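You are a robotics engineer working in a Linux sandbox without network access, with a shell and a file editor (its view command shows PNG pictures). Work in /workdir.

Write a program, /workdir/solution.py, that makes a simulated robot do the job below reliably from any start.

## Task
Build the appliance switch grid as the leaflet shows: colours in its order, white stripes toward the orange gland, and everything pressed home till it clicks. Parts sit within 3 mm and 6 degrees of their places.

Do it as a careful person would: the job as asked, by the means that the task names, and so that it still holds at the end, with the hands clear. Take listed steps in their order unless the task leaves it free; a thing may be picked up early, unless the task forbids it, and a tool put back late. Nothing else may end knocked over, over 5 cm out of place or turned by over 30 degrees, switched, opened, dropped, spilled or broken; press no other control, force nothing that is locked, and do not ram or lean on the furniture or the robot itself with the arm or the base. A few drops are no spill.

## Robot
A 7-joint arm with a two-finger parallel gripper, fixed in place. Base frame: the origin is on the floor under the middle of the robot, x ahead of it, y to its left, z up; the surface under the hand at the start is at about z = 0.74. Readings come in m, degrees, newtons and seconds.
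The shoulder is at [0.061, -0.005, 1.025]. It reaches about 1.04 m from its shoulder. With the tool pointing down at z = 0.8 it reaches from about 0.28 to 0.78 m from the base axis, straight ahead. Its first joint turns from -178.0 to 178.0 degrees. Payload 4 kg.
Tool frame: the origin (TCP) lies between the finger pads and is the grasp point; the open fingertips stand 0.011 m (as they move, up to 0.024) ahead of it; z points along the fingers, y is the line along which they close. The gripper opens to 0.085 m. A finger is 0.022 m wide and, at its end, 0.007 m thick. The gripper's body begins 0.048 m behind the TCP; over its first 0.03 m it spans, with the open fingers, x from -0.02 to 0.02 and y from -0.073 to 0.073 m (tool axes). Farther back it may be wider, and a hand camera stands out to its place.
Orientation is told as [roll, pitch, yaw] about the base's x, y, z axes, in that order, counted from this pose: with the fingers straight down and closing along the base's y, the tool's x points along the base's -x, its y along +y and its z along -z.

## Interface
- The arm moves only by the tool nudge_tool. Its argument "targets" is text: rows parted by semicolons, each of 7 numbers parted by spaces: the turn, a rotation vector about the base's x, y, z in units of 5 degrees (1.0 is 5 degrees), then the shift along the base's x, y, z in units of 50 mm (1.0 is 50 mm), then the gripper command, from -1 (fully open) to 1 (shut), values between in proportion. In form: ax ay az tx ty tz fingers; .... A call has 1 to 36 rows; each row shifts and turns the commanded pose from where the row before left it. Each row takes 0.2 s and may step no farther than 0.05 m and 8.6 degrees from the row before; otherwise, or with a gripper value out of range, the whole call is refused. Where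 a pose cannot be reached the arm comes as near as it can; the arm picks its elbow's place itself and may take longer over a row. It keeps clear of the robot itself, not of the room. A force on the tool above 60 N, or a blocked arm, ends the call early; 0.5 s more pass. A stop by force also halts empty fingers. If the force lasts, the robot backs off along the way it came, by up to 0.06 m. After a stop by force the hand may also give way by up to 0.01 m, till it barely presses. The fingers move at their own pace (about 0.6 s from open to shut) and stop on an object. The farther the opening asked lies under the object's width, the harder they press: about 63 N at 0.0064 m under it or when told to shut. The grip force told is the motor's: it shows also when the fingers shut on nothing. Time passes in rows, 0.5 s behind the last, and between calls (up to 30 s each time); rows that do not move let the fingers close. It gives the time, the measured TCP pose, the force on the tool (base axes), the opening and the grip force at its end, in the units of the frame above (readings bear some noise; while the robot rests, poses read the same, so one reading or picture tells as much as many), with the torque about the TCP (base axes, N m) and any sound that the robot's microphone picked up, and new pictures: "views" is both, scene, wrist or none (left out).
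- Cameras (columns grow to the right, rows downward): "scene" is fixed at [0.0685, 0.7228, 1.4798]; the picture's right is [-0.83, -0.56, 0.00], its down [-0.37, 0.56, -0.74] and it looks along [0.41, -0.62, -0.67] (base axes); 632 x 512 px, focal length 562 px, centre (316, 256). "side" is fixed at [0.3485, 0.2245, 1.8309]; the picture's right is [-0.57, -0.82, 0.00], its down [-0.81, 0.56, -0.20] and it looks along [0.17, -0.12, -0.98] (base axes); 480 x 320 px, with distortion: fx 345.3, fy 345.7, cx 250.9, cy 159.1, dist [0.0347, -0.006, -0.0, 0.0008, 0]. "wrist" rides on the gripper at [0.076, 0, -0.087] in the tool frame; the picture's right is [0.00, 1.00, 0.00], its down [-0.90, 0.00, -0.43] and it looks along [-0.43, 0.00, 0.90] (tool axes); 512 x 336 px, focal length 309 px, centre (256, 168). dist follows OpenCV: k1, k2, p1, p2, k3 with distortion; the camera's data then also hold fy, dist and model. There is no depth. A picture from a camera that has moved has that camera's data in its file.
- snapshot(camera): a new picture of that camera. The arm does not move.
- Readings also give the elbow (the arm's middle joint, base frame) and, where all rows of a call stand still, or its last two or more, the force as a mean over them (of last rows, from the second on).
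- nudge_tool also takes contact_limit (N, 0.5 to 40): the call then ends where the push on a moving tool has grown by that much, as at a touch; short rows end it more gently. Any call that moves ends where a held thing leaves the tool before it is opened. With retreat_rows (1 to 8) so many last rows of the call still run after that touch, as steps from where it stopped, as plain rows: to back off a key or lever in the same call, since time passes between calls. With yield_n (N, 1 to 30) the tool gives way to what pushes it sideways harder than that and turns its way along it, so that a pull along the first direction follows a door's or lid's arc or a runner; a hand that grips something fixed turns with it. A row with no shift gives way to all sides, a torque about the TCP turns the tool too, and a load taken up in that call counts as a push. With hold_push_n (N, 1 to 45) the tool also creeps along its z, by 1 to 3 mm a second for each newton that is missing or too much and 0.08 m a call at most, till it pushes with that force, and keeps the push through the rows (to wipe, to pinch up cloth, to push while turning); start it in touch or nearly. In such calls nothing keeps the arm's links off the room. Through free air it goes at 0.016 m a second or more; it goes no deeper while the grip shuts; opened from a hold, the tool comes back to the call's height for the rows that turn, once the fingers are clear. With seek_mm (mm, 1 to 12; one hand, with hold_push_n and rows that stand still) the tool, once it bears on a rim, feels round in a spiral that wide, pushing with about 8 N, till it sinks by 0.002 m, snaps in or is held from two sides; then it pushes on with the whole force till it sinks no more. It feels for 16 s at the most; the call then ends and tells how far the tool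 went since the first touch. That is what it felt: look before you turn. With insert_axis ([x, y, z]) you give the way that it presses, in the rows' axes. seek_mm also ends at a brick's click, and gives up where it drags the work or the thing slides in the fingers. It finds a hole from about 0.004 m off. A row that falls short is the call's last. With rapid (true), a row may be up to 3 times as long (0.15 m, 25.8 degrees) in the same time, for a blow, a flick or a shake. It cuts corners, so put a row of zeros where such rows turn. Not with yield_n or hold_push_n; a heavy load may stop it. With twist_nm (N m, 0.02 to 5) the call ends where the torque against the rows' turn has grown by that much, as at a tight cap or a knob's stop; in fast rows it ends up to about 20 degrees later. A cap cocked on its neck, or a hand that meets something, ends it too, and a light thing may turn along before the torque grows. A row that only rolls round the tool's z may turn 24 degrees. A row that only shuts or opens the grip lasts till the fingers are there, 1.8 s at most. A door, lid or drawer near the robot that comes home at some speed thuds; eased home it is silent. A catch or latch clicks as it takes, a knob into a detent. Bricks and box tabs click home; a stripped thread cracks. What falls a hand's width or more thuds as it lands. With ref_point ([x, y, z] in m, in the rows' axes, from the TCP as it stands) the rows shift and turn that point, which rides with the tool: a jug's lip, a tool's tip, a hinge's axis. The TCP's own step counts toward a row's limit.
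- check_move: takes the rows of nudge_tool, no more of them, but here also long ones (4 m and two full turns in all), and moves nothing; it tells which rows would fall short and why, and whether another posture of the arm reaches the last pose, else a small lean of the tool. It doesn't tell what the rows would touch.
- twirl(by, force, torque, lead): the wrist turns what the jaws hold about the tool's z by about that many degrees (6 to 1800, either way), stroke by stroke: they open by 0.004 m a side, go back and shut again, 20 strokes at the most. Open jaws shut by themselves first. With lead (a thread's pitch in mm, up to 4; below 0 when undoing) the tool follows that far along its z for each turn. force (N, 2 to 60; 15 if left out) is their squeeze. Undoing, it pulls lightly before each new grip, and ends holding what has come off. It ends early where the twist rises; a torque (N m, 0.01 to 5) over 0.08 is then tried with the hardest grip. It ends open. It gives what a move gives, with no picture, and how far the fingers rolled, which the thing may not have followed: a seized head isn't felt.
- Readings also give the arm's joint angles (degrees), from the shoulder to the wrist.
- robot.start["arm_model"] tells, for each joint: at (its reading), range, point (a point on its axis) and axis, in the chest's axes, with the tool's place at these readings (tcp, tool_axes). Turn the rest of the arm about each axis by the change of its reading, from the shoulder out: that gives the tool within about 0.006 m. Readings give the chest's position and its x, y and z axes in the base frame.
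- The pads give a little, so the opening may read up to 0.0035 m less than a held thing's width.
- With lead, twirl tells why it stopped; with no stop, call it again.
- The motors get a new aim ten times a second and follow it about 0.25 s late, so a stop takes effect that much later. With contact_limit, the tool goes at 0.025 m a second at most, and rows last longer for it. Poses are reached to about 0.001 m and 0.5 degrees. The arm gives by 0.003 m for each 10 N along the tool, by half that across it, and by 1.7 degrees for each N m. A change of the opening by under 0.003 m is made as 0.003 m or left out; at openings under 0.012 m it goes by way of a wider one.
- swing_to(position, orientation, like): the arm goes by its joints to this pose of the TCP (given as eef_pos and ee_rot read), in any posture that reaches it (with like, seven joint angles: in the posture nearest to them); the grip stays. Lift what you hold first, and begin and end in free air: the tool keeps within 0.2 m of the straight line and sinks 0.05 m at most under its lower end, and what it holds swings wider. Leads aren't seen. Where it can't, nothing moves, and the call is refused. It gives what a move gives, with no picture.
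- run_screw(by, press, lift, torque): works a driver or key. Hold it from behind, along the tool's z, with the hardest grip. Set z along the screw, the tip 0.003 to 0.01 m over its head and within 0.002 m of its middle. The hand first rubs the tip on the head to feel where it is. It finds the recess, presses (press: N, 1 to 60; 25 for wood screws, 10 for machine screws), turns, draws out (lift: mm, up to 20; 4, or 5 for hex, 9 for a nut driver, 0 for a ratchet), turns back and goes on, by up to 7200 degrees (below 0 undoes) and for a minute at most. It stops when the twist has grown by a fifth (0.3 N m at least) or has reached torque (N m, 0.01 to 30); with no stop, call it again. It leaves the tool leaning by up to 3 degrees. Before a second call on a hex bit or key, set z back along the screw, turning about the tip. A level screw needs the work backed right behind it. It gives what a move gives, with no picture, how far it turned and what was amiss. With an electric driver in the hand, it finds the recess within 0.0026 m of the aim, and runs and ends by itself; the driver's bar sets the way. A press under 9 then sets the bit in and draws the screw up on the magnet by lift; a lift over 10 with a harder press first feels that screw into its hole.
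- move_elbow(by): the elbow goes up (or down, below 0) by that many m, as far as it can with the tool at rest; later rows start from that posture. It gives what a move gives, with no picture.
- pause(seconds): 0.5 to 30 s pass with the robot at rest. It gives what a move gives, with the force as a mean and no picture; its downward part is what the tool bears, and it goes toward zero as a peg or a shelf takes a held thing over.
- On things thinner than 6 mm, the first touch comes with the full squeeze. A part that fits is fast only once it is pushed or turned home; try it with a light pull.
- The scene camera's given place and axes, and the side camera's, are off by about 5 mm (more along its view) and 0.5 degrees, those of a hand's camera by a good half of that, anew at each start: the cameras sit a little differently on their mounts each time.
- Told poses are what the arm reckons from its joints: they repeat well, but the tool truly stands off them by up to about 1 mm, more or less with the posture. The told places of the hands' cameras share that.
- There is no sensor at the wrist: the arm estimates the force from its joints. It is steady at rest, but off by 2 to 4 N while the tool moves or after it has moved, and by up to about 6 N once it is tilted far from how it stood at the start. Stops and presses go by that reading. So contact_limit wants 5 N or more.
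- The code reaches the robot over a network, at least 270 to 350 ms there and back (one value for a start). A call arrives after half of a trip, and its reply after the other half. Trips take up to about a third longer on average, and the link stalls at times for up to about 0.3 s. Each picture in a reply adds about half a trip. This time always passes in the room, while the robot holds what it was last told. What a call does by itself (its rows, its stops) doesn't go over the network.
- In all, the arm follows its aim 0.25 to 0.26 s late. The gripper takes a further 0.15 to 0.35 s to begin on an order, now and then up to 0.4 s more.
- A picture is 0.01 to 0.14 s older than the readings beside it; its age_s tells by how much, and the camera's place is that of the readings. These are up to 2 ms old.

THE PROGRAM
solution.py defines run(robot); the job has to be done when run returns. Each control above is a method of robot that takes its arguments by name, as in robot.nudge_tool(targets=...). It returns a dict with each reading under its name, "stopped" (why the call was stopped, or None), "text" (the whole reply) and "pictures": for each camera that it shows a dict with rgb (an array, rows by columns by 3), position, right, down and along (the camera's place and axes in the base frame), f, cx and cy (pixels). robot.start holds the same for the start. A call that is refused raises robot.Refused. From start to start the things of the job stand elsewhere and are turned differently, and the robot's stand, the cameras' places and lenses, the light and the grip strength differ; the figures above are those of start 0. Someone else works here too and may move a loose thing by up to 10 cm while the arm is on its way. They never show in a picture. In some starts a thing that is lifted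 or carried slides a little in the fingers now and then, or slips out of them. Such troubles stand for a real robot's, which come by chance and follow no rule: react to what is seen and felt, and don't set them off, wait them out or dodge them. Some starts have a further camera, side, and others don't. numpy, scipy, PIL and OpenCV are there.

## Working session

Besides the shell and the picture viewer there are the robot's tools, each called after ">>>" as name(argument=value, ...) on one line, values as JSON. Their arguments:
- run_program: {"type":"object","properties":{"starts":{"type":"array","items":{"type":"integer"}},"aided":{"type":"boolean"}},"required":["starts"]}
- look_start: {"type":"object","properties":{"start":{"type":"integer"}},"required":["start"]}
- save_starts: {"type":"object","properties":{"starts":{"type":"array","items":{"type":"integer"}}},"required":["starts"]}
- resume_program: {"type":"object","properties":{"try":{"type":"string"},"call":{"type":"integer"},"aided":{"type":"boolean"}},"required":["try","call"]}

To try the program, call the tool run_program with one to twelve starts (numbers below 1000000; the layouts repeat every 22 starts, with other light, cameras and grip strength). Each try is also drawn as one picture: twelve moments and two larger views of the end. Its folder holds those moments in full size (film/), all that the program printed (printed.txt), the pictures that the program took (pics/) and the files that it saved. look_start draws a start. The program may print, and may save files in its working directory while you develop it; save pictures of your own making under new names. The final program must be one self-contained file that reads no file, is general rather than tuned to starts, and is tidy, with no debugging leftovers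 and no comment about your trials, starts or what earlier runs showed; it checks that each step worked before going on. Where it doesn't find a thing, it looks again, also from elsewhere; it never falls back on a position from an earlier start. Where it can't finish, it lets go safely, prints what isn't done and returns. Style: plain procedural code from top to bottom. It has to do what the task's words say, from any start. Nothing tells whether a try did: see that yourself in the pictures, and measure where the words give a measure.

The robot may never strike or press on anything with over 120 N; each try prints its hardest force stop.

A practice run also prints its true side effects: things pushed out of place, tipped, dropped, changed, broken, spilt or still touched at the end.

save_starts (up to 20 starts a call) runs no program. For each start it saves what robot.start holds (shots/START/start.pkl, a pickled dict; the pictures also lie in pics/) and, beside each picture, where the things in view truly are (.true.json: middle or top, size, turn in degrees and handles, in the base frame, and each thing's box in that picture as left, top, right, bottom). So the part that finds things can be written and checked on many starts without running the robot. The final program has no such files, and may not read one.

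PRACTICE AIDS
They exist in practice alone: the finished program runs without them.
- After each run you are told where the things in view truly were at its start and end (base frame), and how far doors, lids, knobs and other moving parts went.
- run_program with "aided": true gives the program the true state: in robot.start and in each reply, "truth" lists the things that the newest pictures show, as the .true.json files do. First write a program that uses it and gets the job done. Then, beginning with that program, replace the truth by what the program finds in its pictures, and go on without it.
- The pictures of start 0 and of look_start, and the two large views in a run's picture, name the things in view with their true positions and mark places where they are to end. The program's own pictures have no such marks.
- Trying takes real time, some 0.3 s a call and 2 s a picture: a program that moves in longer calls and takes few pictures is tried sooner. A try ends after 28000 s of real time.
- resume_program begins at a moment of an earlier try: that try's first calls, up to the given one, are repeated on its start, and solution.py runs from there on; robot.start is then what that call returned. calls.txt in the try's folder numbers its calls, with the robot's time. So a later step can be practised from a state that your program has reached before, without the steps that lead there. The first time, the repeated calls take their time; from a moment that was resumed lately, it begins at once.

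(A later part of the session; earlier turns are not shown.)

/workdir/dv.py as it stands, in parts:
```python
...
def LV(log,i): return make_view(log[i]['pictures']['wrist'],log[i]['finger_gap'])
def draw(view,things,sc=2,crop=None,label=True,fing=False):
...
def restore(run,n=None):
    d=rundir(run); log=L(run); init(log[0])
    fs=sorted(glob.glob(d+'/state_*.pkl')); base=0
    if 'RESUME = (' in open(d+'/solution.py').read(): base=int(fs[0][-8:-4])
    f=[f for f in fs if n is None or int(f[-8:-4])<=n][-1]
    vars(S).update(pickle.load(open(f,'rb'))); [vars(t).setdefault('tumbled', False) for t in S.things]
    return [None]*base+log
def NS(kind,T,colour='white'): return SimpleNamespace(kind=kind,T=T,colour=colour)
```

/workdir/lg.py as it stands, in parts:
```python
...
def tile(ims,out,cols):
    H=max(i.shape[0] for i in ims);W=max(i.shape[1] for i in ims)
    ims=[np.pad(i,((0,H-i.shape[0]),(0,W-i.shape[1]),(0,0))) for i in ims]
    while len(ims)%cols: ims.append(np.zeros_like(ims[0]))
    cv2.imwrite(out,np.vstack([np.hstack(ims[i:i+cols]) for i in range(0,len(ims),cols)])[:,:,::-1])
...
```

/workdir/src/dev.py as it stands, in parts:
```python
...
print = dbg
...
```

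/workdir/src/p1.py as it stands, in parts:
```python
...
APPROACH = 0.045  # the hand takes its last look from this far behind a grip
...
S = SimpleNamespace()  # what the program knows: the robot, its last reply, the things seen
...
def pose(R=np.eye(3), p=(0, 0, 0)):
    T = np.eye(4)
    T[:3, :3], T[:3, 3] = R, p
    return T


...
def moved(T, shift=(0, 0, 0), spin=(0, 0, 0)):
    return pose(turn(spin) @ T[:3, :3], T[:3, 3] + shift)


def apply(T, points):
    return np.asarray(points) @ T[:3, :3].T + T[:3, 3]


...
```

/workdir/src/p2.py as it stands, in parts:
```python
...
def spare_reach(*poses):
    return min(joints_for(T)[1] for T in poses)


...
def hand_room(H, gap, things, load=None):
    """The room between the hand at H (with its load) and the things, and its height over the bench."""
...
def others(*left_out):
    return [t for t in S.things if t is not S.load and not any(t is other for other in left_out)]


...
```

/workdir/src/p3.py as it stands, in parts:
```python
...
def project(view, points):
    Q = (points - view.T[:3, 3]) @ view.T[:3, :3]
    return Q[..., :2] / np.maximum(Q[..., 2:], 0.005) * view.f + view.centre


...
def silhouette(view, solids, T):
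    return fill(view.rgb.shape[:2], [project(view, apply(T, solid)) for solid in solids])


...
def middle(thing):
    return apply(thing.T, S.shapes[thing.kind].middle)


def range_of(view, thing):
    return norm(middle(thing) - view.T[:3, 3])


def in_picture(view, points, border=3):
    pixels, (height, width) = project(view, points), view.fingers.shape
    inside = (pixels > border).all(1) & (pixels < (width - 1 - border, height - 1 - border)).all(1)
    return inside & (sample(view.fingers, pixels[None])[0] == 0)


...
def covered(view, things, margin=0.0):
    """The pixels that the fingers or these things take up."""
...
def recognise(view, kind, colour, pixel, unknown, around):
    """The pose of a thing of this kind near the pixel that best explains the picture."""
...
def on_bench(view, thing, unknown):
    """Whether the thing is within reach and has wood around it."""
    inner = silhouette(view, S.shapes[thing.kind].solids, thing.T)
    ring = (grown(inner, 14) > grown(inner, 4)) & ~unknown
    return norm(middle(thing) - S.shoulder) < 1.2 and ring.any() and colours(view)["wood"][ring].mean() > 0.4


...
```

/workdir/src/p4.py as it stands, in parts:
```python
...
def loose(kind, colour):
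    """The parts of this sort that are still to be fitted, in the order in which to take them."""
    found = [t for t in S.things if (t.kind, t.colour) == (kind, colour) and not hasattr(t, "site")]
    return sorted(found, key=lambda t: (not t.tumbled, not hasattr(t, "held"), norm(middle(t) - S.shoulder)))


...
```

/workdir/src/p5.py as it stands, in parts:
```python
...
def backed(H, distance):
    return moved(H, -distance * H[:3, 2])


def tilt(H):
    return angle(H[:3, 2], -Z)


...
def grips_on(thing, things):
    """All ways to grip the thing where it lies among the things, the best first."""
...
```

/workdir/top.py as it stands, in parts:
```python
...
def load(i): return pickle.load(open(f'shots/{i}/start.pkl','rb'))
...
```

>>> run_program(starts=[5,6,7,8,9,10])

```text
start 5: the program ran to its end; ended at 1676 s after 722 calls; force stops 0; side effects: none; picture: runs/026_start5/film.png
truly, at the start (base frame, m): brown fuse middle [0.67, -0.232, 0.753], turned -90.0 degrees; brown fuse middle [0.67, -0.322, 0.753], turned -90.0 degrees; red fuse middle [0.67, -0.277, 0.753], turned -90.0 degrees; grid frame middle [0.335, 0.141, 0.745], turned 122.0 degrees; grid frame middle [0.557, 0.219, 0.745], turned -101.0 degrees; washer switch middle [0.447, -0.011, 0.752], turned -162.0 degrees; fridge switch middle [0.285, -0.129, 0.752], turned -6.0 degrees; hood switch middle [0.658, -0.119, 0.752], turned 77.0 degrees; hob switch middle [0.519, -0.197, 0.752], turned -52.0 degrees; fuse holder middle [0.647, -0.39, 0.752], turned -38.0 degrees; fuse holder middle [0.504, -0.457, 0.752], turned -83.0 degrees; fuse holder middle [0.486, -0.28, 0.752], turned 91.0 degrees; fuse holder middle [0.877, -0.275, 0.752], turned -80.0 degrees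; fuse cap middle [0.725, 0.183, 0.748], turned 74.0 degrees; fuse cap middle [0.583, 0.104, 0.748], turned 93.0 degrees; fuse cap middle [0.432, 0.157, 0.748], turned 142.0 degrees
truly, at the end (base frame, m): grid frame middle [0.6, 0.0, 0.791], turned 90.0 degrees; grid frame middle [0.54, 0.0, 0.791], turned -90.0 degrees; washer switch middle [0.599, 0.042, 0.793], turned -90.0 degrees; fridge switch middle [0.599, 0.014, 0.793], turned -90.0 degrees; hood switch middle [0.6, -0.014, 0.793], turned -90.0 degrees; hob switch middle [0.6, -0.042, 0.793], turned -90.0 degrees; fuse holder middle [0.539, -0.014, 0.791], turned 90.0 degrees; fuse holder middle [0.539, 0.014, 0.791], turned -90.0 degrees; fuse holder middle [0.539, 0.042, 0.791], turned -90.0 degrees; fuse holder middle [0.54, -0.042, 0.791], turned 90.0 degrees; fuse cap middle [0.54, -0.042, 0.817], turned -81.0 degrees; fuse cap middle [0.539, 0.014, 0.817], turned 87.0 degrees; fuse cap middle [0.539, 0.042, 0.817], turned -159.0 degrees; fuse cap middle [0.539, -0.014, 0.817], turned 180.0 degrees; cover plate middle [0.57, 0.0, 0.8], turned -90.0 degrees; leaflet middle [0.888, 0.044, 0.873], turned -79.0 degrees

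start 6: the program ran to its end; ended at 1722 s after 725 calls; force stops 0; side effects: none; picture: runs/026_start6/film.png
truly, at the start (base frame, m): brown fuse middle [0.72, -0.232, 0.753], turned -90.0 degrees; brown fuse middle [0.72, -0.322, 0.753], turned -90.0 degrees; red fuse middle [0.72, -0.277, 0.753], turned -90.0 degrees; grid frame middle [0.456, 0.155, 0.745], turned -6.0 degrees; grid frame middle [0.828, 0.328, 0.745], turned -54.0 degrees; washer switch middle [0.636, -0.225, 0.752], turned -19.0 degrees; fridge switch middle [0.531, -0.34, 0.752], turned 55.0 degrees; hood switch middle [0.619, -0.316, 0.752], turned 144.0 degrees; hob switch middle [0.441, -0.088, 0.752], turned -76.0 degrees; fuse holder middle [0.521, -0.221, 0.752], turned 24.0 degrees; fuse holder middle [0.438, -0.004, 0.752], turned 79.0 degrees; fuse holder middle [0.77, 0.069, 0.752], turned 33.0 degrees; fuse holder middle [0.651, -0.43, 0.752], turned -180.0 degrees; fuse cap middle [0.638, -0.169, 0.748], turned 89.0 degrees; fuse cap middle [0.466, 0.431, 0.748], turned 55.0 degrees; fuse cap middle [0.71, 0.159, 0.748], turned -179.0 degrees
truly, at the end (base frame, m): grid frame middle [0.65, 0.0, 0.791], turned 90.0 degrees; grid frame middle [0.59, 0.0, 0.791], turned -90.0 degrees; washer switch middle [0.649, 0.042, 0.793], turned -90.0 degrees; fridge switch middle [0.649, 0.014, 0.793], turned -90.0 degrees; hood switch middle [0.649, -0.014, 0.793], turned -90.0 degrees; hob switch middle [0.65, -0.042, 0.793], turned -90.0 degrees; fuse holder middle [0.589, 0.014, 0.791], turned -90.0 degrees; fuse holder middle [0.59, 0.042, 0.791], turned -90.0 degrees; fuse holder middle [0.59, -0.014, 0.791], turned 90.0 degrees; fuse holder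 middle [0.589, -0.042, 0.791], turned 90.0 degrees; fuse cap middle [0.59, 0.042, 0.817], turned -171.0 degrees; fuse cap middle [0.466, 0.431, 0.748], turned 55.0 degrees; fuse cap middle [0.589, 0.014, 0.817], turned -110.0 degrees; fuse cap middle [0.59, -0.014, 0.817], turned 170.0 degrees; cover plate middle [0.521, -0.262, 0.748], turned -90.0 degrees; leaflet middle [0.923, -0.029, 0.873], turned -93.0 degrees

start 7: the program ran to its end; ended at 2273 s after 937 calls; force stops 0; side effects: none; picture: runs/026_start7/film.png
truly, at the start (base frame, m): brown fuse middle [0.72, -0.232, 0.753], turned -90.0 degrees; brown fuse middle [0.72, -0.322, 0.753], turned -90.0 degrees; red fuse middle [0.72, -0.277, 0.753], turned -90.0 degrees; grid frame middle [0.387, 0.147, 0.745], turned 109.0 degrees; grid frame middle [0.596, 0.174, 0.745], turned -19.0 degrees; washer switch middle [0.451, -0.278, 0.752], turned -116.0 degrees; fridge switch middle [0.751, -0.103, 0.752], turned -114.0 degrees; hood switch middle [0.448, -0.054, 0.752], turned 22.0 degrees; hob switch middle [0.47, -0.184, 0.752], turned -151.0 degrees; fuse holder middle [0.586, -0.23, 0.752], turned 112.0 degrees; fuse holder middle [0.464, -0.417, 0.752], turned -9.0 degrees; fuse holder middle [0.671, -0.434, 0.752], turned 59.0 degrees; fuse holder middle [0.76, -0.408, 0.752], turned -8.0 degrees; fuse cap middle [0.862, 0.265, 0.748], turned 113.0 degrees; fuse cap middle [0.708, 0.272, 0.748], turned -114.0 degrees; fuse cap middle [0.534, 0.403, 0.748], turned 41.0 degrees
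truly, at the end (base frame, m): grid frame middle [0.65, 0.0, 0.791], turned 90.0 degrees; grid frame middle [0.59, 0.0, 0.791], turned -90.0 degrees; washer switch middle [0.65, 0.042, 0.793], turned -90.0 degrees; fridge switch middle [0.65, 0.014, 0.793], turned -90.0 degrees; hood switch middle [0.649, -0.014, 0.793], turned -90.0 degrees; hob switch middle [0.649, -0.041, 0.793], turned -90.0 degrees; fuse holder middle [0.589, 0.042, 0.791], turned -90.0 degrees; fuse holder middle [0.589, 0.014, 0.791], turned -90.0 degrees; fuse holder middle [0.59, -0.014, 0.791], turned 90.0 degrees; fuse holder middle [0.59, -0.042, 0.791], turned 90.0 degrees; fuse cap middle [0.589, 0.014, 0.817], turned 138.0 degrees; fuse cap middle [0.589, 0.042, 0.817], turned -18.0 degrees; fuse cap middle [0.534, 0.403, 0.748], turned 41.0 degrees; fuse cap middle [0.631, 0.266, 0.748], turned 52.0 degrees; cover plate middle [0.605, 0.372, 0.773], turned -90.0 degrees; leaflet middle [0.934, -0.047, 0.873], turned -100.0 degrees

start 8: the program ran to its end; ended at 1507 s after 696 calls; force stops 0; side effects: none; picture: runs/026_start8/film.png
truly, at the start (base frame, m): brown fuse middle [0.72, -0.032, 0.753], turned -90.0 degrees; brown fuse middle [0.72, -0.122, 0.753], turned -90.0 degrees; black fuse middle [0.72, 0.013, 0.753], turned -90.0 degrees; red fuse middle [0.72, -0.077, 0.753], turned -90.0 degrees; grid frame middle [0.424, 0.162, 0.745], turned 120.0 degrees; grid frame middle [0.638, 0.414, 0.745], turned -98.0 degrees; washer switch middle [0.617, 0.014, 0.752], turned -171.0 degrees; fridge switch middle [0.371, -0.15, 0.752], turned -96.0 degrees; hood switch middle [0.728, 0.056, 0.752], turned -88.0 degrees; hob switch middle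 [0.649, -0.15, 0.752], turned -61.0 degrees; fuse holder middle [0.816, -0.135, 0.752], turned -107.0 degrees; fuse holder middle [0.572, -0.108, 0.752], turned 74.0 degrees; fuse holder middle [0.681, -0.258, 0.752], turned 157.0 degrees; fuse holder middle [0.421, -0.033, 0.752], turned 82.0 degrees; fuse cap middle [0.67, 0.062, 0.748], turned 6.0 degrees; fuse cap middle [0.54, 0.393, 0.748], turned 139.0 degrees
truly, at the end (base frame, m): grid frame middle [0.65, 0.2, 0.791], turned 90.0 degrees; grid frame middle [0.59, 0.2, 0.791], turned -90.0 degrees; washer switch middle [0.649, 0.242, 0.793], turned -90.0 degrees; fridge switch middle [0.649, 0.214, 0.793], turned -90.0 degrees; hood switch middle [0.649, 0.186, 0.793], turned -90.0 degrees; hob switch middle [0.649, 0.158, 0.793], turned -90.0 degrees; fuse holder middle [0.589, 0.158, 0.791], turned -90.0 degrees; fuse holder middle [0.589, 0.214, 0.791], turned -90.0 degrees; fuse holder middle [0.589, 0.186, 0.791], turned -90.0 degrees; fuse holder middle [0.589, 0.242, 0.791], turned 90.0 degrees; fuse cap middle [0.589, 0.214, 0.817], turned 89.0 degrees; fuse cap middle [0.589, 0.186, 0.817], turned -176.0 degrees; fuse cap middle [0.589, 0.158, 0.817], turned -1.0 degrees; fuse cap middle [0.589, 0.242, 0.817], turned 146.0 degrees; cover plate middle [0.62, 0.2, 0.8], turned -90.0 degrees; leaflet middle [0.9, 0.187, 0.873], turned -97.0 degrees

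start 9: the program ran to its end; ended at 1553 s after 712 calls; force stops 0; side effects: none; picture: runs/026_start9/film.png
truly, at the start (base frame, m): brown fuse middle [0.72, -0.232, 0.753], turned -90.0 degrees; brown fuse middle [0.72, -0.322, 0.753], turned -90.0 degrees; black fuse middle [0.72, -0.187, 0.753], turned -90.0 degrees; red fuse middle [0.72, -0.277, 0.753], turned -90.0 degrees; grid frame middle [0.452, 0.177, 0.745], turned 20.0 degrees; grid frame middle [0.675, 0.229, 0.745], turned -106.0 degrees; washer switch middle [0.41, -0.155, 0.752], turned -10.0 degrees; fridge switch middle [0.775, -0.147, 0.752], turned 161.0 degrees; hood switch middle [0.668, -0.13, 0.752], turned -26.0 degrees; hob switch middle [0.428, -0.314, 0.752], turned 29.0 degrees; fuse holder middle [0.747, -0.01, 0.752], turned -123.0 degrees; fuse holder middle [0.416, -0.074, 0.752], turned 99.0 degrees; fuse holder middle [0.468, -0.427, 0.752], turned -132.0 degrees; fuse holder middle [0.716, -0.372, 0.752], turned 27.0 degrees; fuse cap middle [0.699, 0.115, 0.748], turned -49.0 degrees; fuse cap middle [0.755, 0.12, 0.748], turned -162.0 degrees
truly, at the end (base frame, m): grid frame middle [0.65, 0.0, 0.791], turned -90.0 degrees; grid frame middle [0.59, 0.0, 0.791], turned -90.0 degrees; washer switch middle [0.65, 0.042, 0.793], turned -90.0 degrees; fridge switch middle [0.649, 0.014, 0.793], turned -90.0 degrees; hood switch middle [0.649, -0.014, 0.793], turned -90.0 degrees; hob switch middle [0.649, -0.042, 0.793], turned -90.0 degrees; fuse holder middle [0.589, -0.014, 0.791], turned 90.0 degrees; fuse holder middle [0.589, 0.042, 0.791], turned -90.0 degrees; fuse holder middle [0.59, 0.014, 0.791], turned -90.0 degrees; fuse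 holder middle [0.59, -0.042, 0.791], turned 90.0 degrees; fuse cap middle [0.589, 0.042, 0.817], turned -48.0 degrees; fuse cap middle [0.59, 0.014, 0.817], turned -77.0 degrees; fuse cap middle [0.589, -0.014, 0.817], turned 159.0 degrees; fuse cap middle [0.59, -0.042, 0.817], turned -138.0 degrees; cover plate middle [0.62, 0.0, 0.8], turned -91.0 degrees; leaflet middle [0.943, -0.011, 0.873], turned -85.0 degrees

start 10: the program ran to its end; ended at 569 s after 258 calls; force stops 0; side effects: none; picture: runs/026_start10/film.png
truly, at the start (base frame, m): brown fuse middle [0.67, -0.032, 0.753], turned -90.0 degrees; brown fuse middle [0.67, -0.122, 0.753], turned -90.0 degrees; black fuse middle [0.67, 0.013, 0.753], turned -90.0 degrees; red fuse middle [0.67, -0.077, 0.753], turned -90.0 degrees; grid frame middle [0.448, 0.356, 0.745], turned 18.0 degrees; grid frame middle [0.563, 0.424, 0.745], turned -91.0 degrees; washer switch middle [0.424, -0.062, 0.752], turned 5.0 degrees; fridge switch middle [0.381, 0.206, 0.752], turned -131.0 degrees; hood switch middle [0.367, 0.084, 0.752], turned 19.0 degrees; hob switch middle [0.793, -0.074, 0.752], turned 79.0 degrees; fuse holder middle [0.573, 0.031, 0.752], turned 178.0 degrees; fuse holder middle [0.414, -0.185, 0.752], turned 98.0 degrees; fuse holder middle [0.564, -0.05, 0.752], turned 0.0 degrees; fuse holder middle [0.502, -0.189, 0.752], turned -74.0 degrees; fuse cap middle [0.717, 0.11, 0.748], turned -161.0 degrees; fuse cap middle [0.613, 0.586, 0.748], turned -11.0 degrees
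truly, at the end (base frame, m): brown fuse middle [0.67, -0.032, 0.753], turned -90.0 degrees; brown fuse middle [0.67, -0.122, 0.753], turned -90.0 degrees; black fuse middle [0.67, 0.013, 0.753], turned -90.0 degrees; red fuse middle [0.67, -0.077, 0.753], turned -90.0 degrees; grid frame middle [0.6, 0.2, 0.791], turned -90.0 degrees; grid frame middle [0.54, 0.2, 0.791], turned -90.0 degrees; washer switch middle [0.599, 0.242, 0.793], turned -90.0 degrees; fridge switch middle [0.599, 0.214, 0.793], turned -90.0 degrees; hood switch middle [0.599, 0.186, 0.793], turned -90.0 degrees; hob switch middle [0.793, -0.074, 0.752], turned 79.0 degrees; fuse holder middle [0.573, 0.031, 0.752], turned 178.0 degrees; fuse holder middle [0.414, -0.185, 0.752], turned 98.0 degrees; fuse holder middle [0.564, -0.05, 0.752], turned 0.0 degrees; fuse holder middle [0.502, -0.189, 0.752], turned -74.0 degrees; fuse cap middle [0.717, 0.11, 0.748], turned -161.0 degrees; fuse cap middle [0.727, 0.279, 0.748], turned 32.0 degrees
```

```bash
cd /workdir && python3 ev.py 26
```

```text
== 026_start10 [58 ] fuses [0.62 1.38 0.7 0.09] | [84 fr] last look 0.1 0.1 | [118 sw] green switch SLIP | [151 sw] load 0.8 [0.3 -0.1 5.1] [0. 0.4 -0.0] | [257 sw] Stopped: the red switch cannot be gripped. | [258 sw] 11 picks, real 748
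== 026_start5 [70 fr] grey frame SLIP | [82 fr] last look 0.1 0.0 | [173 sw] load 0.9 [0.0 -0. 5.5] [0.0 -1.0 0.0] | [437 ho] load 0.9 [-0.1 -0.1 3.6] [0.0 -0.0 -0.0] | [495 ho] load 0.9 [0.1 -0.1 3.5] [0.0 0.4 0.] | [611 ca] black cap SLIP | [617 ca] black cap 0.54 0.21 0.75 tilt 90 merit 1.75 grip 17 25 2.41 0.54 -0.18 0.74 0 65 | [721 pl] switch grid is built. | [722 pl] 34 picks, real 2298
== 026_start6 [308 sw] red switch 0.5 -0.36 0.76 tilt 0 merit 1.44 grip 26 0 0.16 final | [529 fu] touch at 10.8 [0.4 -0.1] | [530 fu] touch at 10.6 [0.2 -0.1] | [682 ca] tumbled cap [0.63 0.33 0.78] 0.9 0.49 [-0.12 -0.73 -0.67] | [692 ca] tumbled cap [0.57 0.33 0.81] 0.1 0.5 [0.03 -0.38 -0.93] | [708 ca] tumbled cap [0.47 0.43 0.75] 1.69 0.84 [-0.01 -0.01 -1.] | [724 ca] Stopped: the black cap cannot be gripped. | [725 ca] 32 picks, real 2266
== 026_start7 [214 sw] last look 0.0 0.0 | [274 sw] red switch 0.48 -0.3 0.76 tilt 0 merit 1.43 grip 26 0 0.16 final | [641 ca] tumbled cap [0.57 0.33 0.79] 0.51 0.3 [0.5 -0.18 0.85] | [649 ca] tumbled cap [0.63 0.39 0.78] 0.86 0.42 [0.43 0.39 -0.82] | [657 ca] tumbled cap [0.57 0.38 0.77] 0.62 0.44 [-0.61 0.68 -0.39] | [670 ca] tumbled cap [0.63 0.39 0.77] 0.91 0.53 [0.61 -0.79 0.08] | [677 ca] tumbled cap [0.57 0.41 0.77] 0.51 0.34 [0.87 -0.25 -0.43] | [684 ca] tumbled cap [0.63 0.39 0.78] 0.8 0.44 [-0.7 -0.2 -0.69] | [698 ca] tumbled cap [0.63 0.36 0.78] 0.85 0.37 [0.2 0.57 -0.8] | [709 ca] tumbled cap [0.63 0.33 0.78] 0.85 0.42 [-0.44 -0.84 0.32] | [717 ca] tumbled cap [0.63 0.39 0.78] 0.84 0.44 [0.57 0.45 -0.69] | [732 ca] tumbled cap [0.63 0.38 0.78] 0.87 0.41 [-0.28 -0.64 -0.71] | [740 ca] tumbled cap [0.63 0.36 0.78] 0.88 0.47 [0.69 0.25 -0.67] | [751 ca] tumbled cap [0.63 0.36 0.78] 0.83 0.41 [-0.73 0.04 -0.68] | [764 ca] tumbled cap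 [0.63 0.36 0.78] 0.92 0.42 [-0.22 -0.62 -0.76] | [774 ca] tumbled cap [0.63 0.33 0.78] 0.82 0.42 [0.22 0.9 0.37] | [782 ca] tumbled cap [0.63 0.36 0.78] 0.89 0.46 [0.34 0.66 -0.67] | [797 ca] tumbled cap [0.57 0.33 0.78] 0.53 0.35 [0.3 -0.89 -0.35] | [804 ca] tumbled cap [0.63 0.36 0.78] 0.91 0.41 [0.56 0.31 -0.76] | [814 ca] tumbled cap [0.63 0.33 0.78] 0.84 0.44 [-0.94 -0.19 0.3] | [828 ca] tumbled cap [0.63 0.36 0.78] 0.86 0.41 [-0.51 -0.29 -0.81] | [838 ca] tumbled cap [0.63 0.33 0.78] 0.82 0.41 [-0.55 0.29 -0.78] | [846 ca] tumbled cap [0.63 0.36 0.78] 0.84 0.43 [0.69 -0.3 -0.65] | [860 ca] tumbled cap [0.63 0.36 0.78] 0.87 0.41 [-0.52 -0.46 -0.72] | [870 ca] tumbled cap [0.57 0.34 0.82] 0.12 0.38 [0.49 -0.85 -0.16] | [884 ca] tumbled cap [0.57 0.42 0.78] 0.69 0.51 [-0.44 0.9 -0.04] | [893 ca] tumbled cap [0.63 0.39 0.78] 0.86 0.43 [-0.49 -0.31 -0.82] | [901 ca] tumbled cap [0.63 0.36 0.78] 0.84 0.45 [0.27 0.69 -0.67] | [915 ca] tumbled cap [0.63 0.39 0.78] 0.87 0.44 [-0.34 0.74 0.58] | [925 ca] tumbled cap [0.63 0.33 0.78] 0.86 0.45 [0.34 0.85 0.39] | [933 ca] tumbled cap [0.63 0.36 0.78] 0.81 0.45 [-0.2 0.64 -0.75] | [936 ca] Stopped: the black cap cannot be gripped. | [937 ca] 28 picks, real 2723
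== 026_start8 [391 ho] white holder SLIP | [484 fu] touch at 11.5 [0.9 0.1] | [605 ca] seated 0.7 [0.0 0.9 2.6] [-0.1 0. -0.1] | [666 pl] white plate SLIP | [695 pl] switch grid is built. | [696 pl] 33 picks, real 1983
== 026_start9 [92 fr] draw out [-5. -8.66 0.] | [408 ho] last look 0.8 0.6 | [496 fu] touch at 11.6 [0.8 0.4] | [497 fu] touch at 11.6 [0.9 0.3] | [502 fu] touch at 11.5 [0.6 0.2] | [503 fu] touch at 11.2 [0.7 0.2] | [505 fu] sought -0.2 [0.54 0.26] | [523 fu] touch at 11.8 [0.6 -0.5] | [524 fu] touch at 11.6 [0.6 -0.2] | [529 fu] touch at 10.9 [0.5 0.4] | [711 pl] switch grid is built. | [712 pl] 33 picks, real 2064
```

View /workdir/runs/026_start7/film.png

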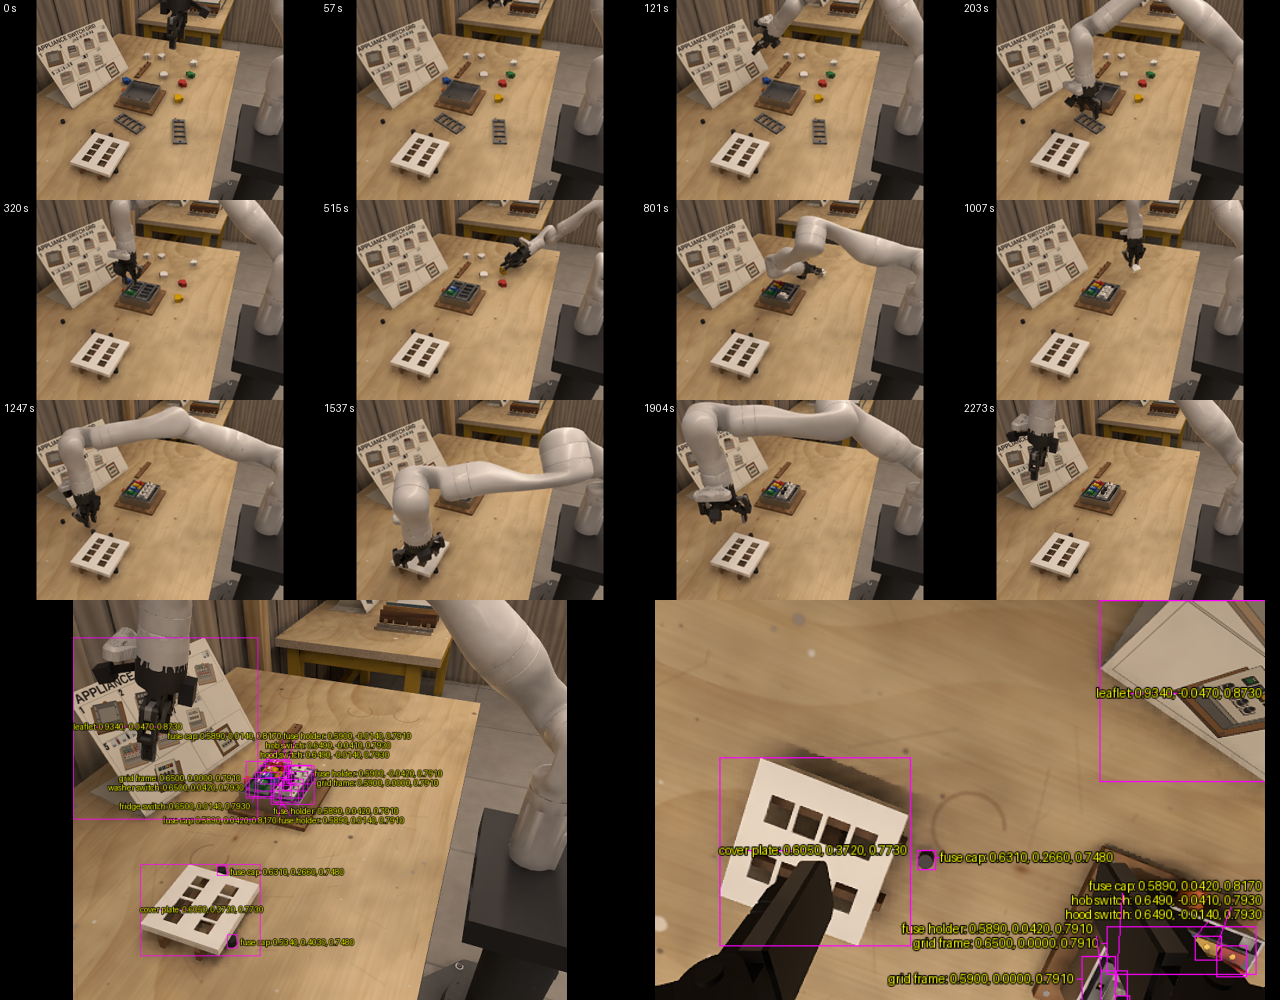

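```bash
cd /workdir && cat lg.py dv.py && ./sm.sh 26.6 600 && ./sm.sh 26.10 230 && ls shots
```

```text
import pickle,sys,numpy as np,cv2
def rundir(run):
    import glob
    a=str(run).split('.'); return glob.glob(f'/workdir/runs/{int(a[0]):03d}_start'+(a[1] if len(a)>1 else '*'))[0]
def L(run):
    import glob
    return pickle.load(open(rundir(run)+'/log.pkl','rb'))
def show(run,idx,out='v/a.png',sc=1.5,cols=3,crop=None,rot=False,cam='wrist'):
    log=L(run) if not isinstance(run,list) else run; ims=[]
    for i in idx:
        im=log[i]['pictures'][cam]['rgb']
        if crop: im=im[crop[1]:crop[3],crop[0]:crop[2]]
        if rot: im=im[::-1,::-1]
        im=cv2.resize(np.ascontiguousarray(im),None,fx=sc,fy=sc,interpolation=cv2.INTER_CUBIC)
        cv2.putText(im,f"{i} {log[i]['tag']}",(4,16),0,0.55,(255,255,0),1); ims.append(im)
    tile(ims,out,cols)
def tile(ims,out,cols):
    H=max(i.shape[0] for i in ims);W=max(i.shape[1] for i in ims)
    ims=[np.pad(i,((0,H-i.shape[0]),(0,W-i.shape[1]),(0,0))) for i in ims]
    while len(ims)%cols: ims.append(np.zeros_like(ims[0]))
    cv2.imwrite(out,np.vstack([np.hstack(ims[i:i+cols]) for i in range(0,len(ims),cols)])[:,:,::-1])
def tags(run): return [(i,r['tag']) for i,r in enumerate(L(run)) if r.get('pictures')]
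# offline helpers on top of the real sources
from lg import rundir
import sys,glob,time,pickle; sys.path.insert(0,'/workdir')
from lg import L,tile,show,tags
for f in sorted(glob.glob('/workdir/src/p[0-9].py')): exec(compile(open(f).read(),f,'exec'))
np.set_printoptions(precision=4,suppress=True,linewidth=200)
def init(start):
    S.reply=start; S.hand_offset=np.eye(4); S.camera_fix=np.eye(4); S.hand_cache={}; S.things=[]; S.load=None; S.bench=.74; S.bias=np.zeros(3)
    if not hasattr(S,"shapes"): S.shapes=make_shapes(); S.holds=make_holds()
    read_arm(start); S.mount=inv(told_pose())@camera_place(start['pictures']['wrist'])
def LV(log,i): return make_view(log[i]['pictures']['wrist'],log[i]['finger_gap'])
def draw(view,things,sc=2,crop=None,label=True,fing=False):
    im=cv2.resize(view.rgb.astype('u1'),None,fx=sc,fy=sc,interpolation=cv2.INTER_CUBIC); allp=[]
    if fing:
        cs,_=cv2.findContours(cv2.resize(view.fingers,None,fx=sc,fy=sc,interpolation=0),0,1); cv2.drawContours(im,cs,-1,(255,0,255),1)
    for t in things:
        P,_=outline(view,S.shapes[t.kind],t.T,[o for o in things if o is not t])
        if not len(P): continue
        uv=(project(view,P)+.5)*sc-.5; allp.append(uv)
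        for p in uv: cv2.circle(im,tuple((p*16).round().astype(int).tolist()),8,(0,255,255),-1,cv2.LINE_AA,4)
        if label and hasattr(t,'merit'): cv2.putText(im,f'{t.kind[:2]}{t.merit:.2f}',tuple(uv.min(0).astype(int).tolist()),0,.4,(0,0,255),1)
    if crop and allp:
        p=allp[0]; lo=np.maximum(p.min(0)-crop*sc,0).astype(int); hi=(p.max(0)+crop*sc).astype(int); im=im[lo[1]:hi[1],lo[0]:hi[0]]
    return im
def cmap(view):
    c=colours(view); im=np.zeros(view.rgb.shape,'f4')+(120,100,70)
    for n,col in dict(brown=(90,40,0),white=(255,255,255),black=(0,0,0),green=(0,200,0),blue=(0,0,255),red=(255,0,0),yellow=(255,255,0),orange=(255,128,0)).items():
        a=c[n][...,None]; im=im*(1-a)+a*np.array(col)
    return im.astype('u1')
dbg=print
def restore(run,n=None):
    d=rundir(run); log=L(run); init(log[0])
    fs=sorted(glob.glob(d+'/state_*.pkl')); base=0
    if 'RESUME = (' in open(d+'/solution.py').read(): base=int(fs[0][-8:-4])
    f=[f for f in fs if n is None or int(f[-8:-4])<=n][-1]
    vars(S).update(pickle.load(open(f,'rb'))); [vars(t).setdefault('tumbled', False) for t in S.things]
    return [None]*base+log
def NS(kind,T,colour='white'): return SimpleNamespace(kind=kind,T=T,colour=colour)
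 |touch 1.3 |click@24 ok
[614] #17 t1428 >black cap .71 .16 .75 t0 m1.67 g17 0 .01 final |touch 0.8 |click@24 ok
[635] #18 t1472 >black cap .73 .22 .75 t0 m1.71 g17 0 .9 final |touch 0.6 |click@24 ok
[656] #19 t1515 |tumbled cap [0.63 0.33 0.78] 0.9 0.49 [-0.12 -0.73 -0.67] |tumbled cap [0.57 0.33 0.81] 0.1 0.5 [0.03 -0.38 -0.93] |tumbled cap [0.47 0.43 0.75] 1.69 0.84 [-0.01 -0.01 -1. ] >plate .6 .37 .77 t0 m1.57 g61 0 1.12 .52 -0.26 .74 0 0 |last look 0.6 0.91
[724] Stopped: the black cap cannot be gripped.
[725] real time 2266 in calls 2026 pictures 160
 >yellow .42 .4 .76 t0 m1.71 g26 0 .16 final |touch 15.1 |click@33 ok
[254] #7 t558
[257] Stopped: the red switch cannot be gripped.
[258] real time 748 in calls 650 pictures 63
0
1
10
11
12
13
14
15
16
17
18
19
2
3
4
5
6
7
8
9
```

```bash
cd /workdir && cat > t.py <<'E'
from dv import *
log=restore('26.6',656)
print([(t.kind,np.round(middle(t),3).tolist(),round(getattr(t,'merit',0),2)) for t in S.things if t.kind in('cap','plate','stand')])
idx=[i for i in range(656,726) if log[i].get('pictures')]
print([(i,log[i]['tag'][:40]) for i in idx])
cap=NS('cap',pose(p=(0.466,0.431,S.bench)),'black')
ims=[]
for i in list(range(1,60))+idx:
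    if not log[i].get('pictures'): continue
    v=LV(log,i)
    if in_picture(v,middle(cap)[None],8)[0]:
        px=project(v,middle(cap)); unk=covered(v,[t for t in S.things],0.002)
        th=recognise(v,'cap','black',px,unk,S.things)
        if th:
            light = v.light[(silhouette(v, S.shapes[th.kind].solids, th.T) > 0) & ~unk]
            print(i,round(range_of(v,cap),2),np.round([th.shown,th.filled,th.framed,th.support,th.merit],2),on_bench(v,th,unk),np.percentile(light,15).round(2))
        else: print(i,None)
        x,y=px.astype(int); im=np.pad(v.rgb.astype('u1'),((40,40),(40,40),(0,0)))[y:y+80,x:x+80]; im=cv2.resize(im,None,fx=2,fy=2); cv2.putText(im,str(i),(2,14),0,.5,(255,255,0)); ims.append(im)
tile(ims,'v/a.png',8)
E
python3 t.py
```

```text
[('stand', [0.605, 0.374, 0.751], 0), ('plate', [0.604, 0.374, 0.772], np.float64(1.46)), ('cap', [0.814, -0.704, 0.747], np.float64(1.31)), ('cap', [0.59, 0.044, 0.816], 0), ('cap', [0.59, 0.016, 0.816], 0), ('cap', [0.59, -0.012, 0.816], 0)]
[(656, 'take_view<look_in_place<fit_in'), (659, 'take_view<view_from<view_of<look_at<choo'), (661, 'take_view<view_from<views_over<search<ch'), (663, 'take_view<view_from<views_over<search<ch'), (665, 'take_view<view_from<views_over<search<ch'), (667, 'take_view<view_from<views_over<search<ch'), (669, 'take_view<view_from<views_over<search<ch'), (671, 'take_view<view_from<sweep<views_over<sea'), (673, 'take_view<view_from<sweep<views_over<sea'), (675, 'take_view<view_from<views_around<study<s'), (678, 'take_view<view_from<views_around<study<s'), (682, 'take_view<view_from<views_around<study<s'), (685, 'take_view<view_from<views_around<study<s'), (688, 'take_view<view_from<views_around<study<s'), (692, 'take_view<view_from<views_around<study<s'), (694, 'take_view<view_from<sweep<views_over<sea'),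 (696, 'take_view<view_from<view_of<look_at<choo'), (698, 'take_view<view_from<views_over<search<ch'), (700, 'take_view<view_from<views_around<study<s'), (704, 'take_view<view_from<views_around<study<s'), (708, 'take_view<view_from<views_around<study<s'), (711, 'take_view<view_from<view_of<look_at<choo'), (713, 'take_view<pick_up'), (720, 'take_view<put_down')]
15 0.46 [1.   0.65 1.   0.87 1.52] True -0.84
18 0.44 [1.   0.7  1.   0.88 1.58] True -0.82
20 0.46 [1.   0.78 1.   0.85 1.63] True -1.04
675 0.35 [1.   0.84 1.   0.79 1.64] True -1.64
678 0.35 [1.   0.85 1.   0.79 1.63] True -1.66
685 0.32 [1.   0.84 1.   0.82 1.66] True -1.56
688 0.34 [1.   0.82 1.   0.77 1.59] True -1.65
694 0.36 [1.   0.75 1.   0.85 1.61] True -1.09
696 0.18 [1.   0.86 1.   0.82 1.67] True -0.77
698 0.29 [1.   0.74 1.   0.84 1.58] True -0.84
700 0.2 [1.   0.84 1.   0.81 1.65] True -0.8
704 0.19 [1.   0.86 0.99 0.78 1.63] True -1.24
708 0.19 [1.   0.86 1.   0.82 1.68] True -1.2
711 0.36 [0.44 0.88 0.98 0.79 1.65] True -1.79
```

View /workdir/v/a.png

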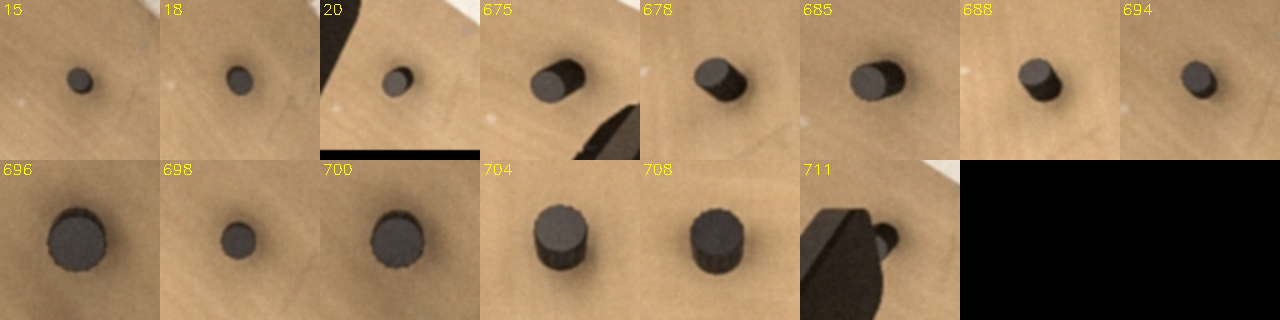

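```bash
cd /workdir && ls runs/026_start7 | head -40 | tr '\n' ' '; ls shots/7 shots/7/pics; cat > t.py <<'E'
import json,glob,numpy as np
for s in range(20):
    th={}
    for f in glob.glob(f'shots/{s}/pics/*.true.json'):
        j=json.load(open(f)); j=j if isinstance(j,list) else j.get('things',j)
        for t in j:
            p=t.get('middle') or t.get('top'); th[(t['name'],tuple(p))]=t
    pl=[np.array(k[1]) for k in th if 'plate' in k[0]]
    caps=[np.array(k[1]) for k in th if 'cap' in k[0]]
    fr=[np.array(k[1]) for k in th if 'frame' in k[0]]
    print(s,len(th),'plate',pl[0][:2] if pl else None,'caps rel',[tuple(((c-pl[0])[:2]*1000).round().astype(int).tolist()) for c in caps] if pl else caps,'fr',[tuple(((c-pl[0])[:2]*1000).round().astype(int).tolist()) for c in fr])
E
python3 t.py
```

```text
calls.txt film film.png log.pkl moves.txt out.txt pics printed.txt solution.py state_0065.pkl state_0091.pkl state_0114.pkl state_0152.pkl state_0209.pkl state_0255.pkl state_0297.pkl state_0337.pkl state_0377.pkl state_0430.pkl state_0472.pkl state_0489.pkl state_0508.pkl state_0527.pkl state_0544.pkl state_0568.pkl state_0607.pkl shots/7:
pics
start.pkl

shots/7/pics:
000_scene.json
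000_scene.png
000_scene.true.json
000_side.json
000_side.png
000_side.true.json
000_wrist.json
000_wrist.png
000_wrist.true.jsonTraceback (most recent call last):
  File "/workdir/t.py", line 7, in <module>
    p=t.get('middle') or t.get('top'); th[(t['name'],tuple(p))]=t
                                                     ~~~~~^^^
TypeError: 'NoneType' object is not iterable
```

```bash
cd /workdir && sed -i "s/th\[(t\['name'\],tuple(p))\]=t/th.update({(t['name'],tuple(p)):t} if p else {})/" t.py && python3 t.py; head -c 700 shots/7/pics/000_scene.true.json
```

```text
0 0 plate None caps rel [] fr []
1 0 plate None caps rel [] fr []
2 0 plate None caps rel [] fr []
3 0 plate None caps rel [] fr []
4 0 plate None caps rel [] fr []
5 0 plate None caps rel [] fr []
6 0 plate None caps rel [] fr []
7 0 plate None caps rel [] fr []
8 0 plate None caps rel [] fr []
9 0 plate None caps rel [] fr []
10 0 plate None caps rel [] fr []
11 0 plate None caps rel [] fr []
12 0 plate None caps rel [] fr []
13 0 plate None caps rel [] fr []
14 0 plate None caps rel [] fr []
15 0 plate None caps rel [] fr []
16 0 plate None caps rel [] fr []
17 0 plate None caps rel [] fr []
18 0 plate None caps rel [] fr []
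19 0 plate None caps rel [] fr []
{"time_s": 0.0, "things": [{"name": "brown fuse", "centre": [0.72, -0.232, 0.753], "size": [0.006, 0.006, 0.025], "yaw": -90.0, "tilt": 0, "foot_top_z": [0.74, 0.765]}, {"name": "brown fuse", "centre": [0.72, -0.322, 0.753], "size": [0.006, 0.006, 0.025], "yaw": -90.0, "tilt": 0, "foot_top_z": [0.74, 0.765]}, {"name": "red fuse", "centre": [0.72, -0.277, 0.753], "size": [0.006, 0.006, 0.025], "yaw": -90.0, "tilt": 0, "foot_top_z": [0.74, 0.765]}, {"name": "grid frame", "centre": [0.387, 0.147, 0.745], "size": [0.132, 0.054, 0.01], "yaw": 109.0, "tilt": 0, "foot_top_z": [0.74, 0.75], "box": [347, 305, 385, 370]}, {"name": "grid frame", "centre": [0.596, 0.174, 0.745], "size": [0.132, 0.054, 0
```

```bash
cd /workdir && sed -i "s/t.get('middle') or t.get('top')/t.get('centre')/" t.py && python3 t.py
```

```text
Traceback (most recent call last):
  File "/workdir/t.py", line 11, in <module>
    print(s,len(th),'plate',pl[0][:2] if pl else None,'caps rel',[tuple(((c-pl[0])[:2]*1000).round().astype(int).tolist()) for c in caps] if pl else caps,'fr',[tuple(((c-pl[0])[:2]*1000).round().astype(int).tolist()) for c in fr])
                                                                                                                                                                          ~~^^^
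IndexError: list index out of range
```

```bash
cd /workdir && cat > t.py <<'E'
import json,glob,numpy as np
for s in range(20):
    th={}
    for f in glob.glob(f'shots/{s}/pics/*.true.json'):
        for t in json.load(open(f))['things']:
            if 'centre' in t: th[(t['name'],tuple(t['centre']))]=t
    g=lambda n:[np.array(k[1]) for k in th if n in k[0]]
    f=lambda L:[tuple((c[:2]*1000).round().astype(int).tolist()) for c in L]
    print(s,len(th),'plate',f(g('plate')),'caps',f(g('cap')),'fuse',f(g('red fuse')),'far',f([c for c in g('switch')+g('holder')+g('frame') if np.hypot(c[0]-.06,c[1])>.72]))
E
python3 t.py
```

```text
0 16 plate [] caps [(497, 221), (466, 274)] fuse [(670, -227)] far []
1 16 plate [] caps [(858, 473), (727, 389)] fuse [(770, -128)] far [(786, 42)]
2 16 plate [] caps [(682, 400), (726, 75)] fuse [(670, -127)] far [(819, -169)]
3 16 plate [] caps [(673, 314), (383, 36)] fuse [(670, -277)] far [(723, -339)]
4 16 plate [] caps [(635, 449), (574, 85), (612, 388), (537, 414)] fuse [] far [(829, -172), (775, 415)]
5 16 plate [] caps [(725, 183), (583, 104), (432, 157)] fuse [(670, -277)] far [(877, -275)]
6 16 plate [] caps [(638, -169), (466, 431), (710, 159)] fuse [(720, -277)] far [(651, -430), (828, 328)]
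7 16 plate [] caps [(862, 265), (708, 272), (534, 403)] fuse [(720, -277)] far [(671, -434), (760, -408)]
8 16 plate [] caps [(670, 62), (540, 393)] fuse [(720, -77)] far [(816, -135)]
9 16 plate [] caps [(699, 115), (755, 120)] fuse [(720, -277)] far [(775, -147), (716, -372)]
10 16 plate [] caps [(717, 110), (613, 586)] fuse [(670, -77)] far [(793, -74)]
11 16 plate [(605, 672)] caps [(806, 567), (594, 152), (348, 342), (736, 421)] fuse [] far [(784, 41), (667, 495)]
12 16 plate [] caps [(592, -134), (762, 247)] fuse [(670, -277)] far [(731, -381)]
13 16 plate [] caps [(779, 494), (751, 200)] fuse [(720, -178)] far [(896, -252), (850, 472)]
14 16 plate [] caps [(689, 200), (770, 221)] fuse [(720, -228)] far [(820, -214)]
15 16 plate [] caps [(691, 230), (685, 301)] fuse [(670, -227)] far []
16 16 plate [] caps [(534, 178), (788, 58)] fuse [(720, -277)] far [(682, -392)]
17 16 plate [] caps [(418, 458), (733, 470), (763, 196)] fuse [(720, -177)] far [(759, -247)]
18 16 plate [] caps [(543, 236), (727, 411), (419, 240), (699, 364)] fuse [(720, -177)] far []
19 16 plate [] caps [(700, 132), (420, 96), (719, 443), (426, 190)] fuse [(670, -177)] far []
```

```bash
cd /workdir && cat > t.py <<'E'
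from dv import *
log=restore('26.10',254)
t=loose('switch','red')[0]; print(middle(t),t.T, t.merit)
for o in S.things: print(o.kind,np.round(middle(o),3),end='; ')
g=grips_on(t,others(t)); print(len(g))
g=grips_on(t,[]); print(len(g),[(round(x.hold.width*1000),round(tilt(x.H)),round(x.cost,1)) for x in g[:20]])
for x in g[:40:4]:
    print(round(x.hold.width*1000),round(tilt(x.H)),spare_reach(x.H,backed(x.H,APPROACH),moved(x.H,.05*Z)).round(1),[(o.kind,round(min(hand_room(backed(x.H,b),x.hold.gap,[o])[0] for b in (0,.015,.03,.045))*1000)) for o in others(t) if hand_room(x.H,x.hold.gap,[o])[0]<.02])
E
python3 t.py
```

```text
[ 0.7944 -0.0719  0.7517] [[ 0.0167 -0.9814 -0.191   0.7936]
 [ 0.0855  0.1918 -0.9777 -0.076 ]
 [ 0.9962  0.      0.0872  0.7521]
 [ 0.      0.      0.      1.    ]] 1.7184296209790353
box [0.571 0.201 0.767]; leaflet [0.857 0.241 0.873]; rack [ 0.671 -0.054  0.745]; stand [0.556 0.573 0.752]; switch [ 0.794 -0.072  0.752]; holder [0.574 0.031 0.752]; holder [ 0.565 -0.049  0.752]; holder [ 0.415 -0.185  0.752]; holder [ 0.502 -0.188  0.752]; cap [0.728 0.28  0.747]; cap [0.718 0.111 0.747]; plate [0.556 0.573 0.772]; cap [0.671 0.47  0.747]; holder [0.92  0.038 0.752]; fuse [0.671 0.014 0.752]; fuse [ 0.671 -0.121  0.752]; fuse [ 0.671 -0.031  0.752]; fuse [ 0.671 -0.076  0.752]; frame [0.601 0.201 0.79 ]; frame [0.541 0.201 0.79 ]; switch [0.601 0.243 0.791]; switch [0.601 0.215 0.791]; switch [0.601 0.187 0.791]; 0
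0 []
```

View /workdir/runs/026_start10/film.png

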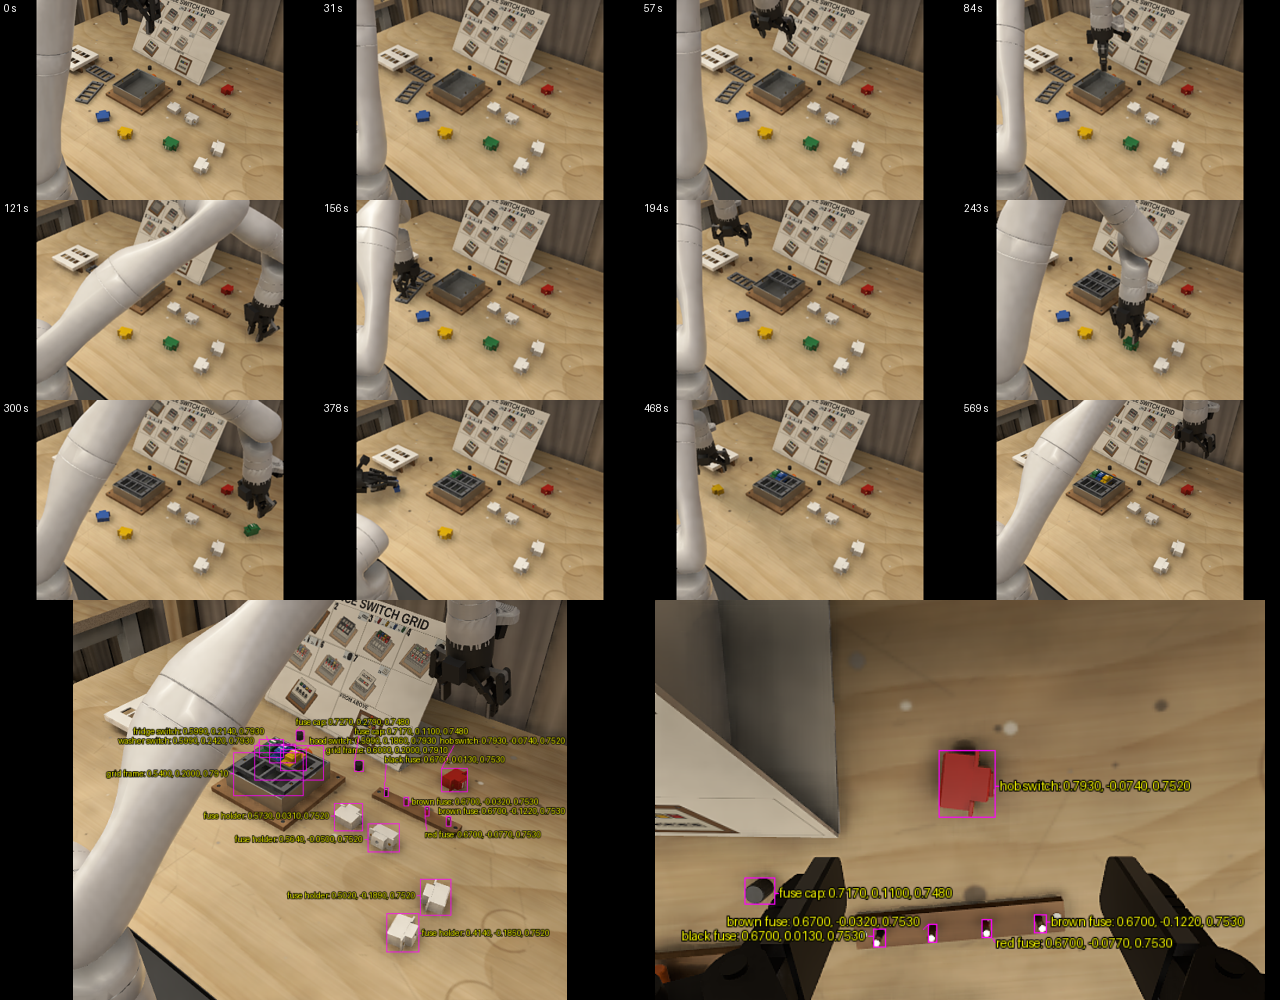

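```bash
cd /workdir && cat > t.py <<'E'
from dv import *
import json
log=restore('26.10',254)
lf=[t for t in S.things if t.kind=='leaflet'][0]; print(lf.T)
ims=[]
for i in range(1,260):
    if log[i].get('pictures'):
        v=LV(log,i); p=apply(lf.T,[(0.21,0.1,-0.08),(-0.21,0.1,-0.08)])
        if in_picture(v,p,20).any() and len(ims)<6 and (i<22 or i>250): ims.append(draw(v,[lf],1)); print(i)
tile(ims,'v/a.png',3)
for s in range(20):
    for f in glob.glob(f'shots/{s}/pics/*.true.json'):
        for t in json.load(open(f))['things']:
            if 'leaf' in t['name']: print(s,t)
E
python3 t.py
```

```text
[[-0.1144  0.4967 -0.8603  0.7806]
 [-0.9934 -0.0572  0.0991  0.2494]
 [ 0.      0.866   0.5     0.741 ]
 [ 0.      0.      0.      1.    ]]
17
19
21
257Traceback (most recent call last):
  File "/workdir/t.py", line 7, in <module>
    if log[i].get('pictures'):
       ~~~^^^
IndexError: list index out of range
```

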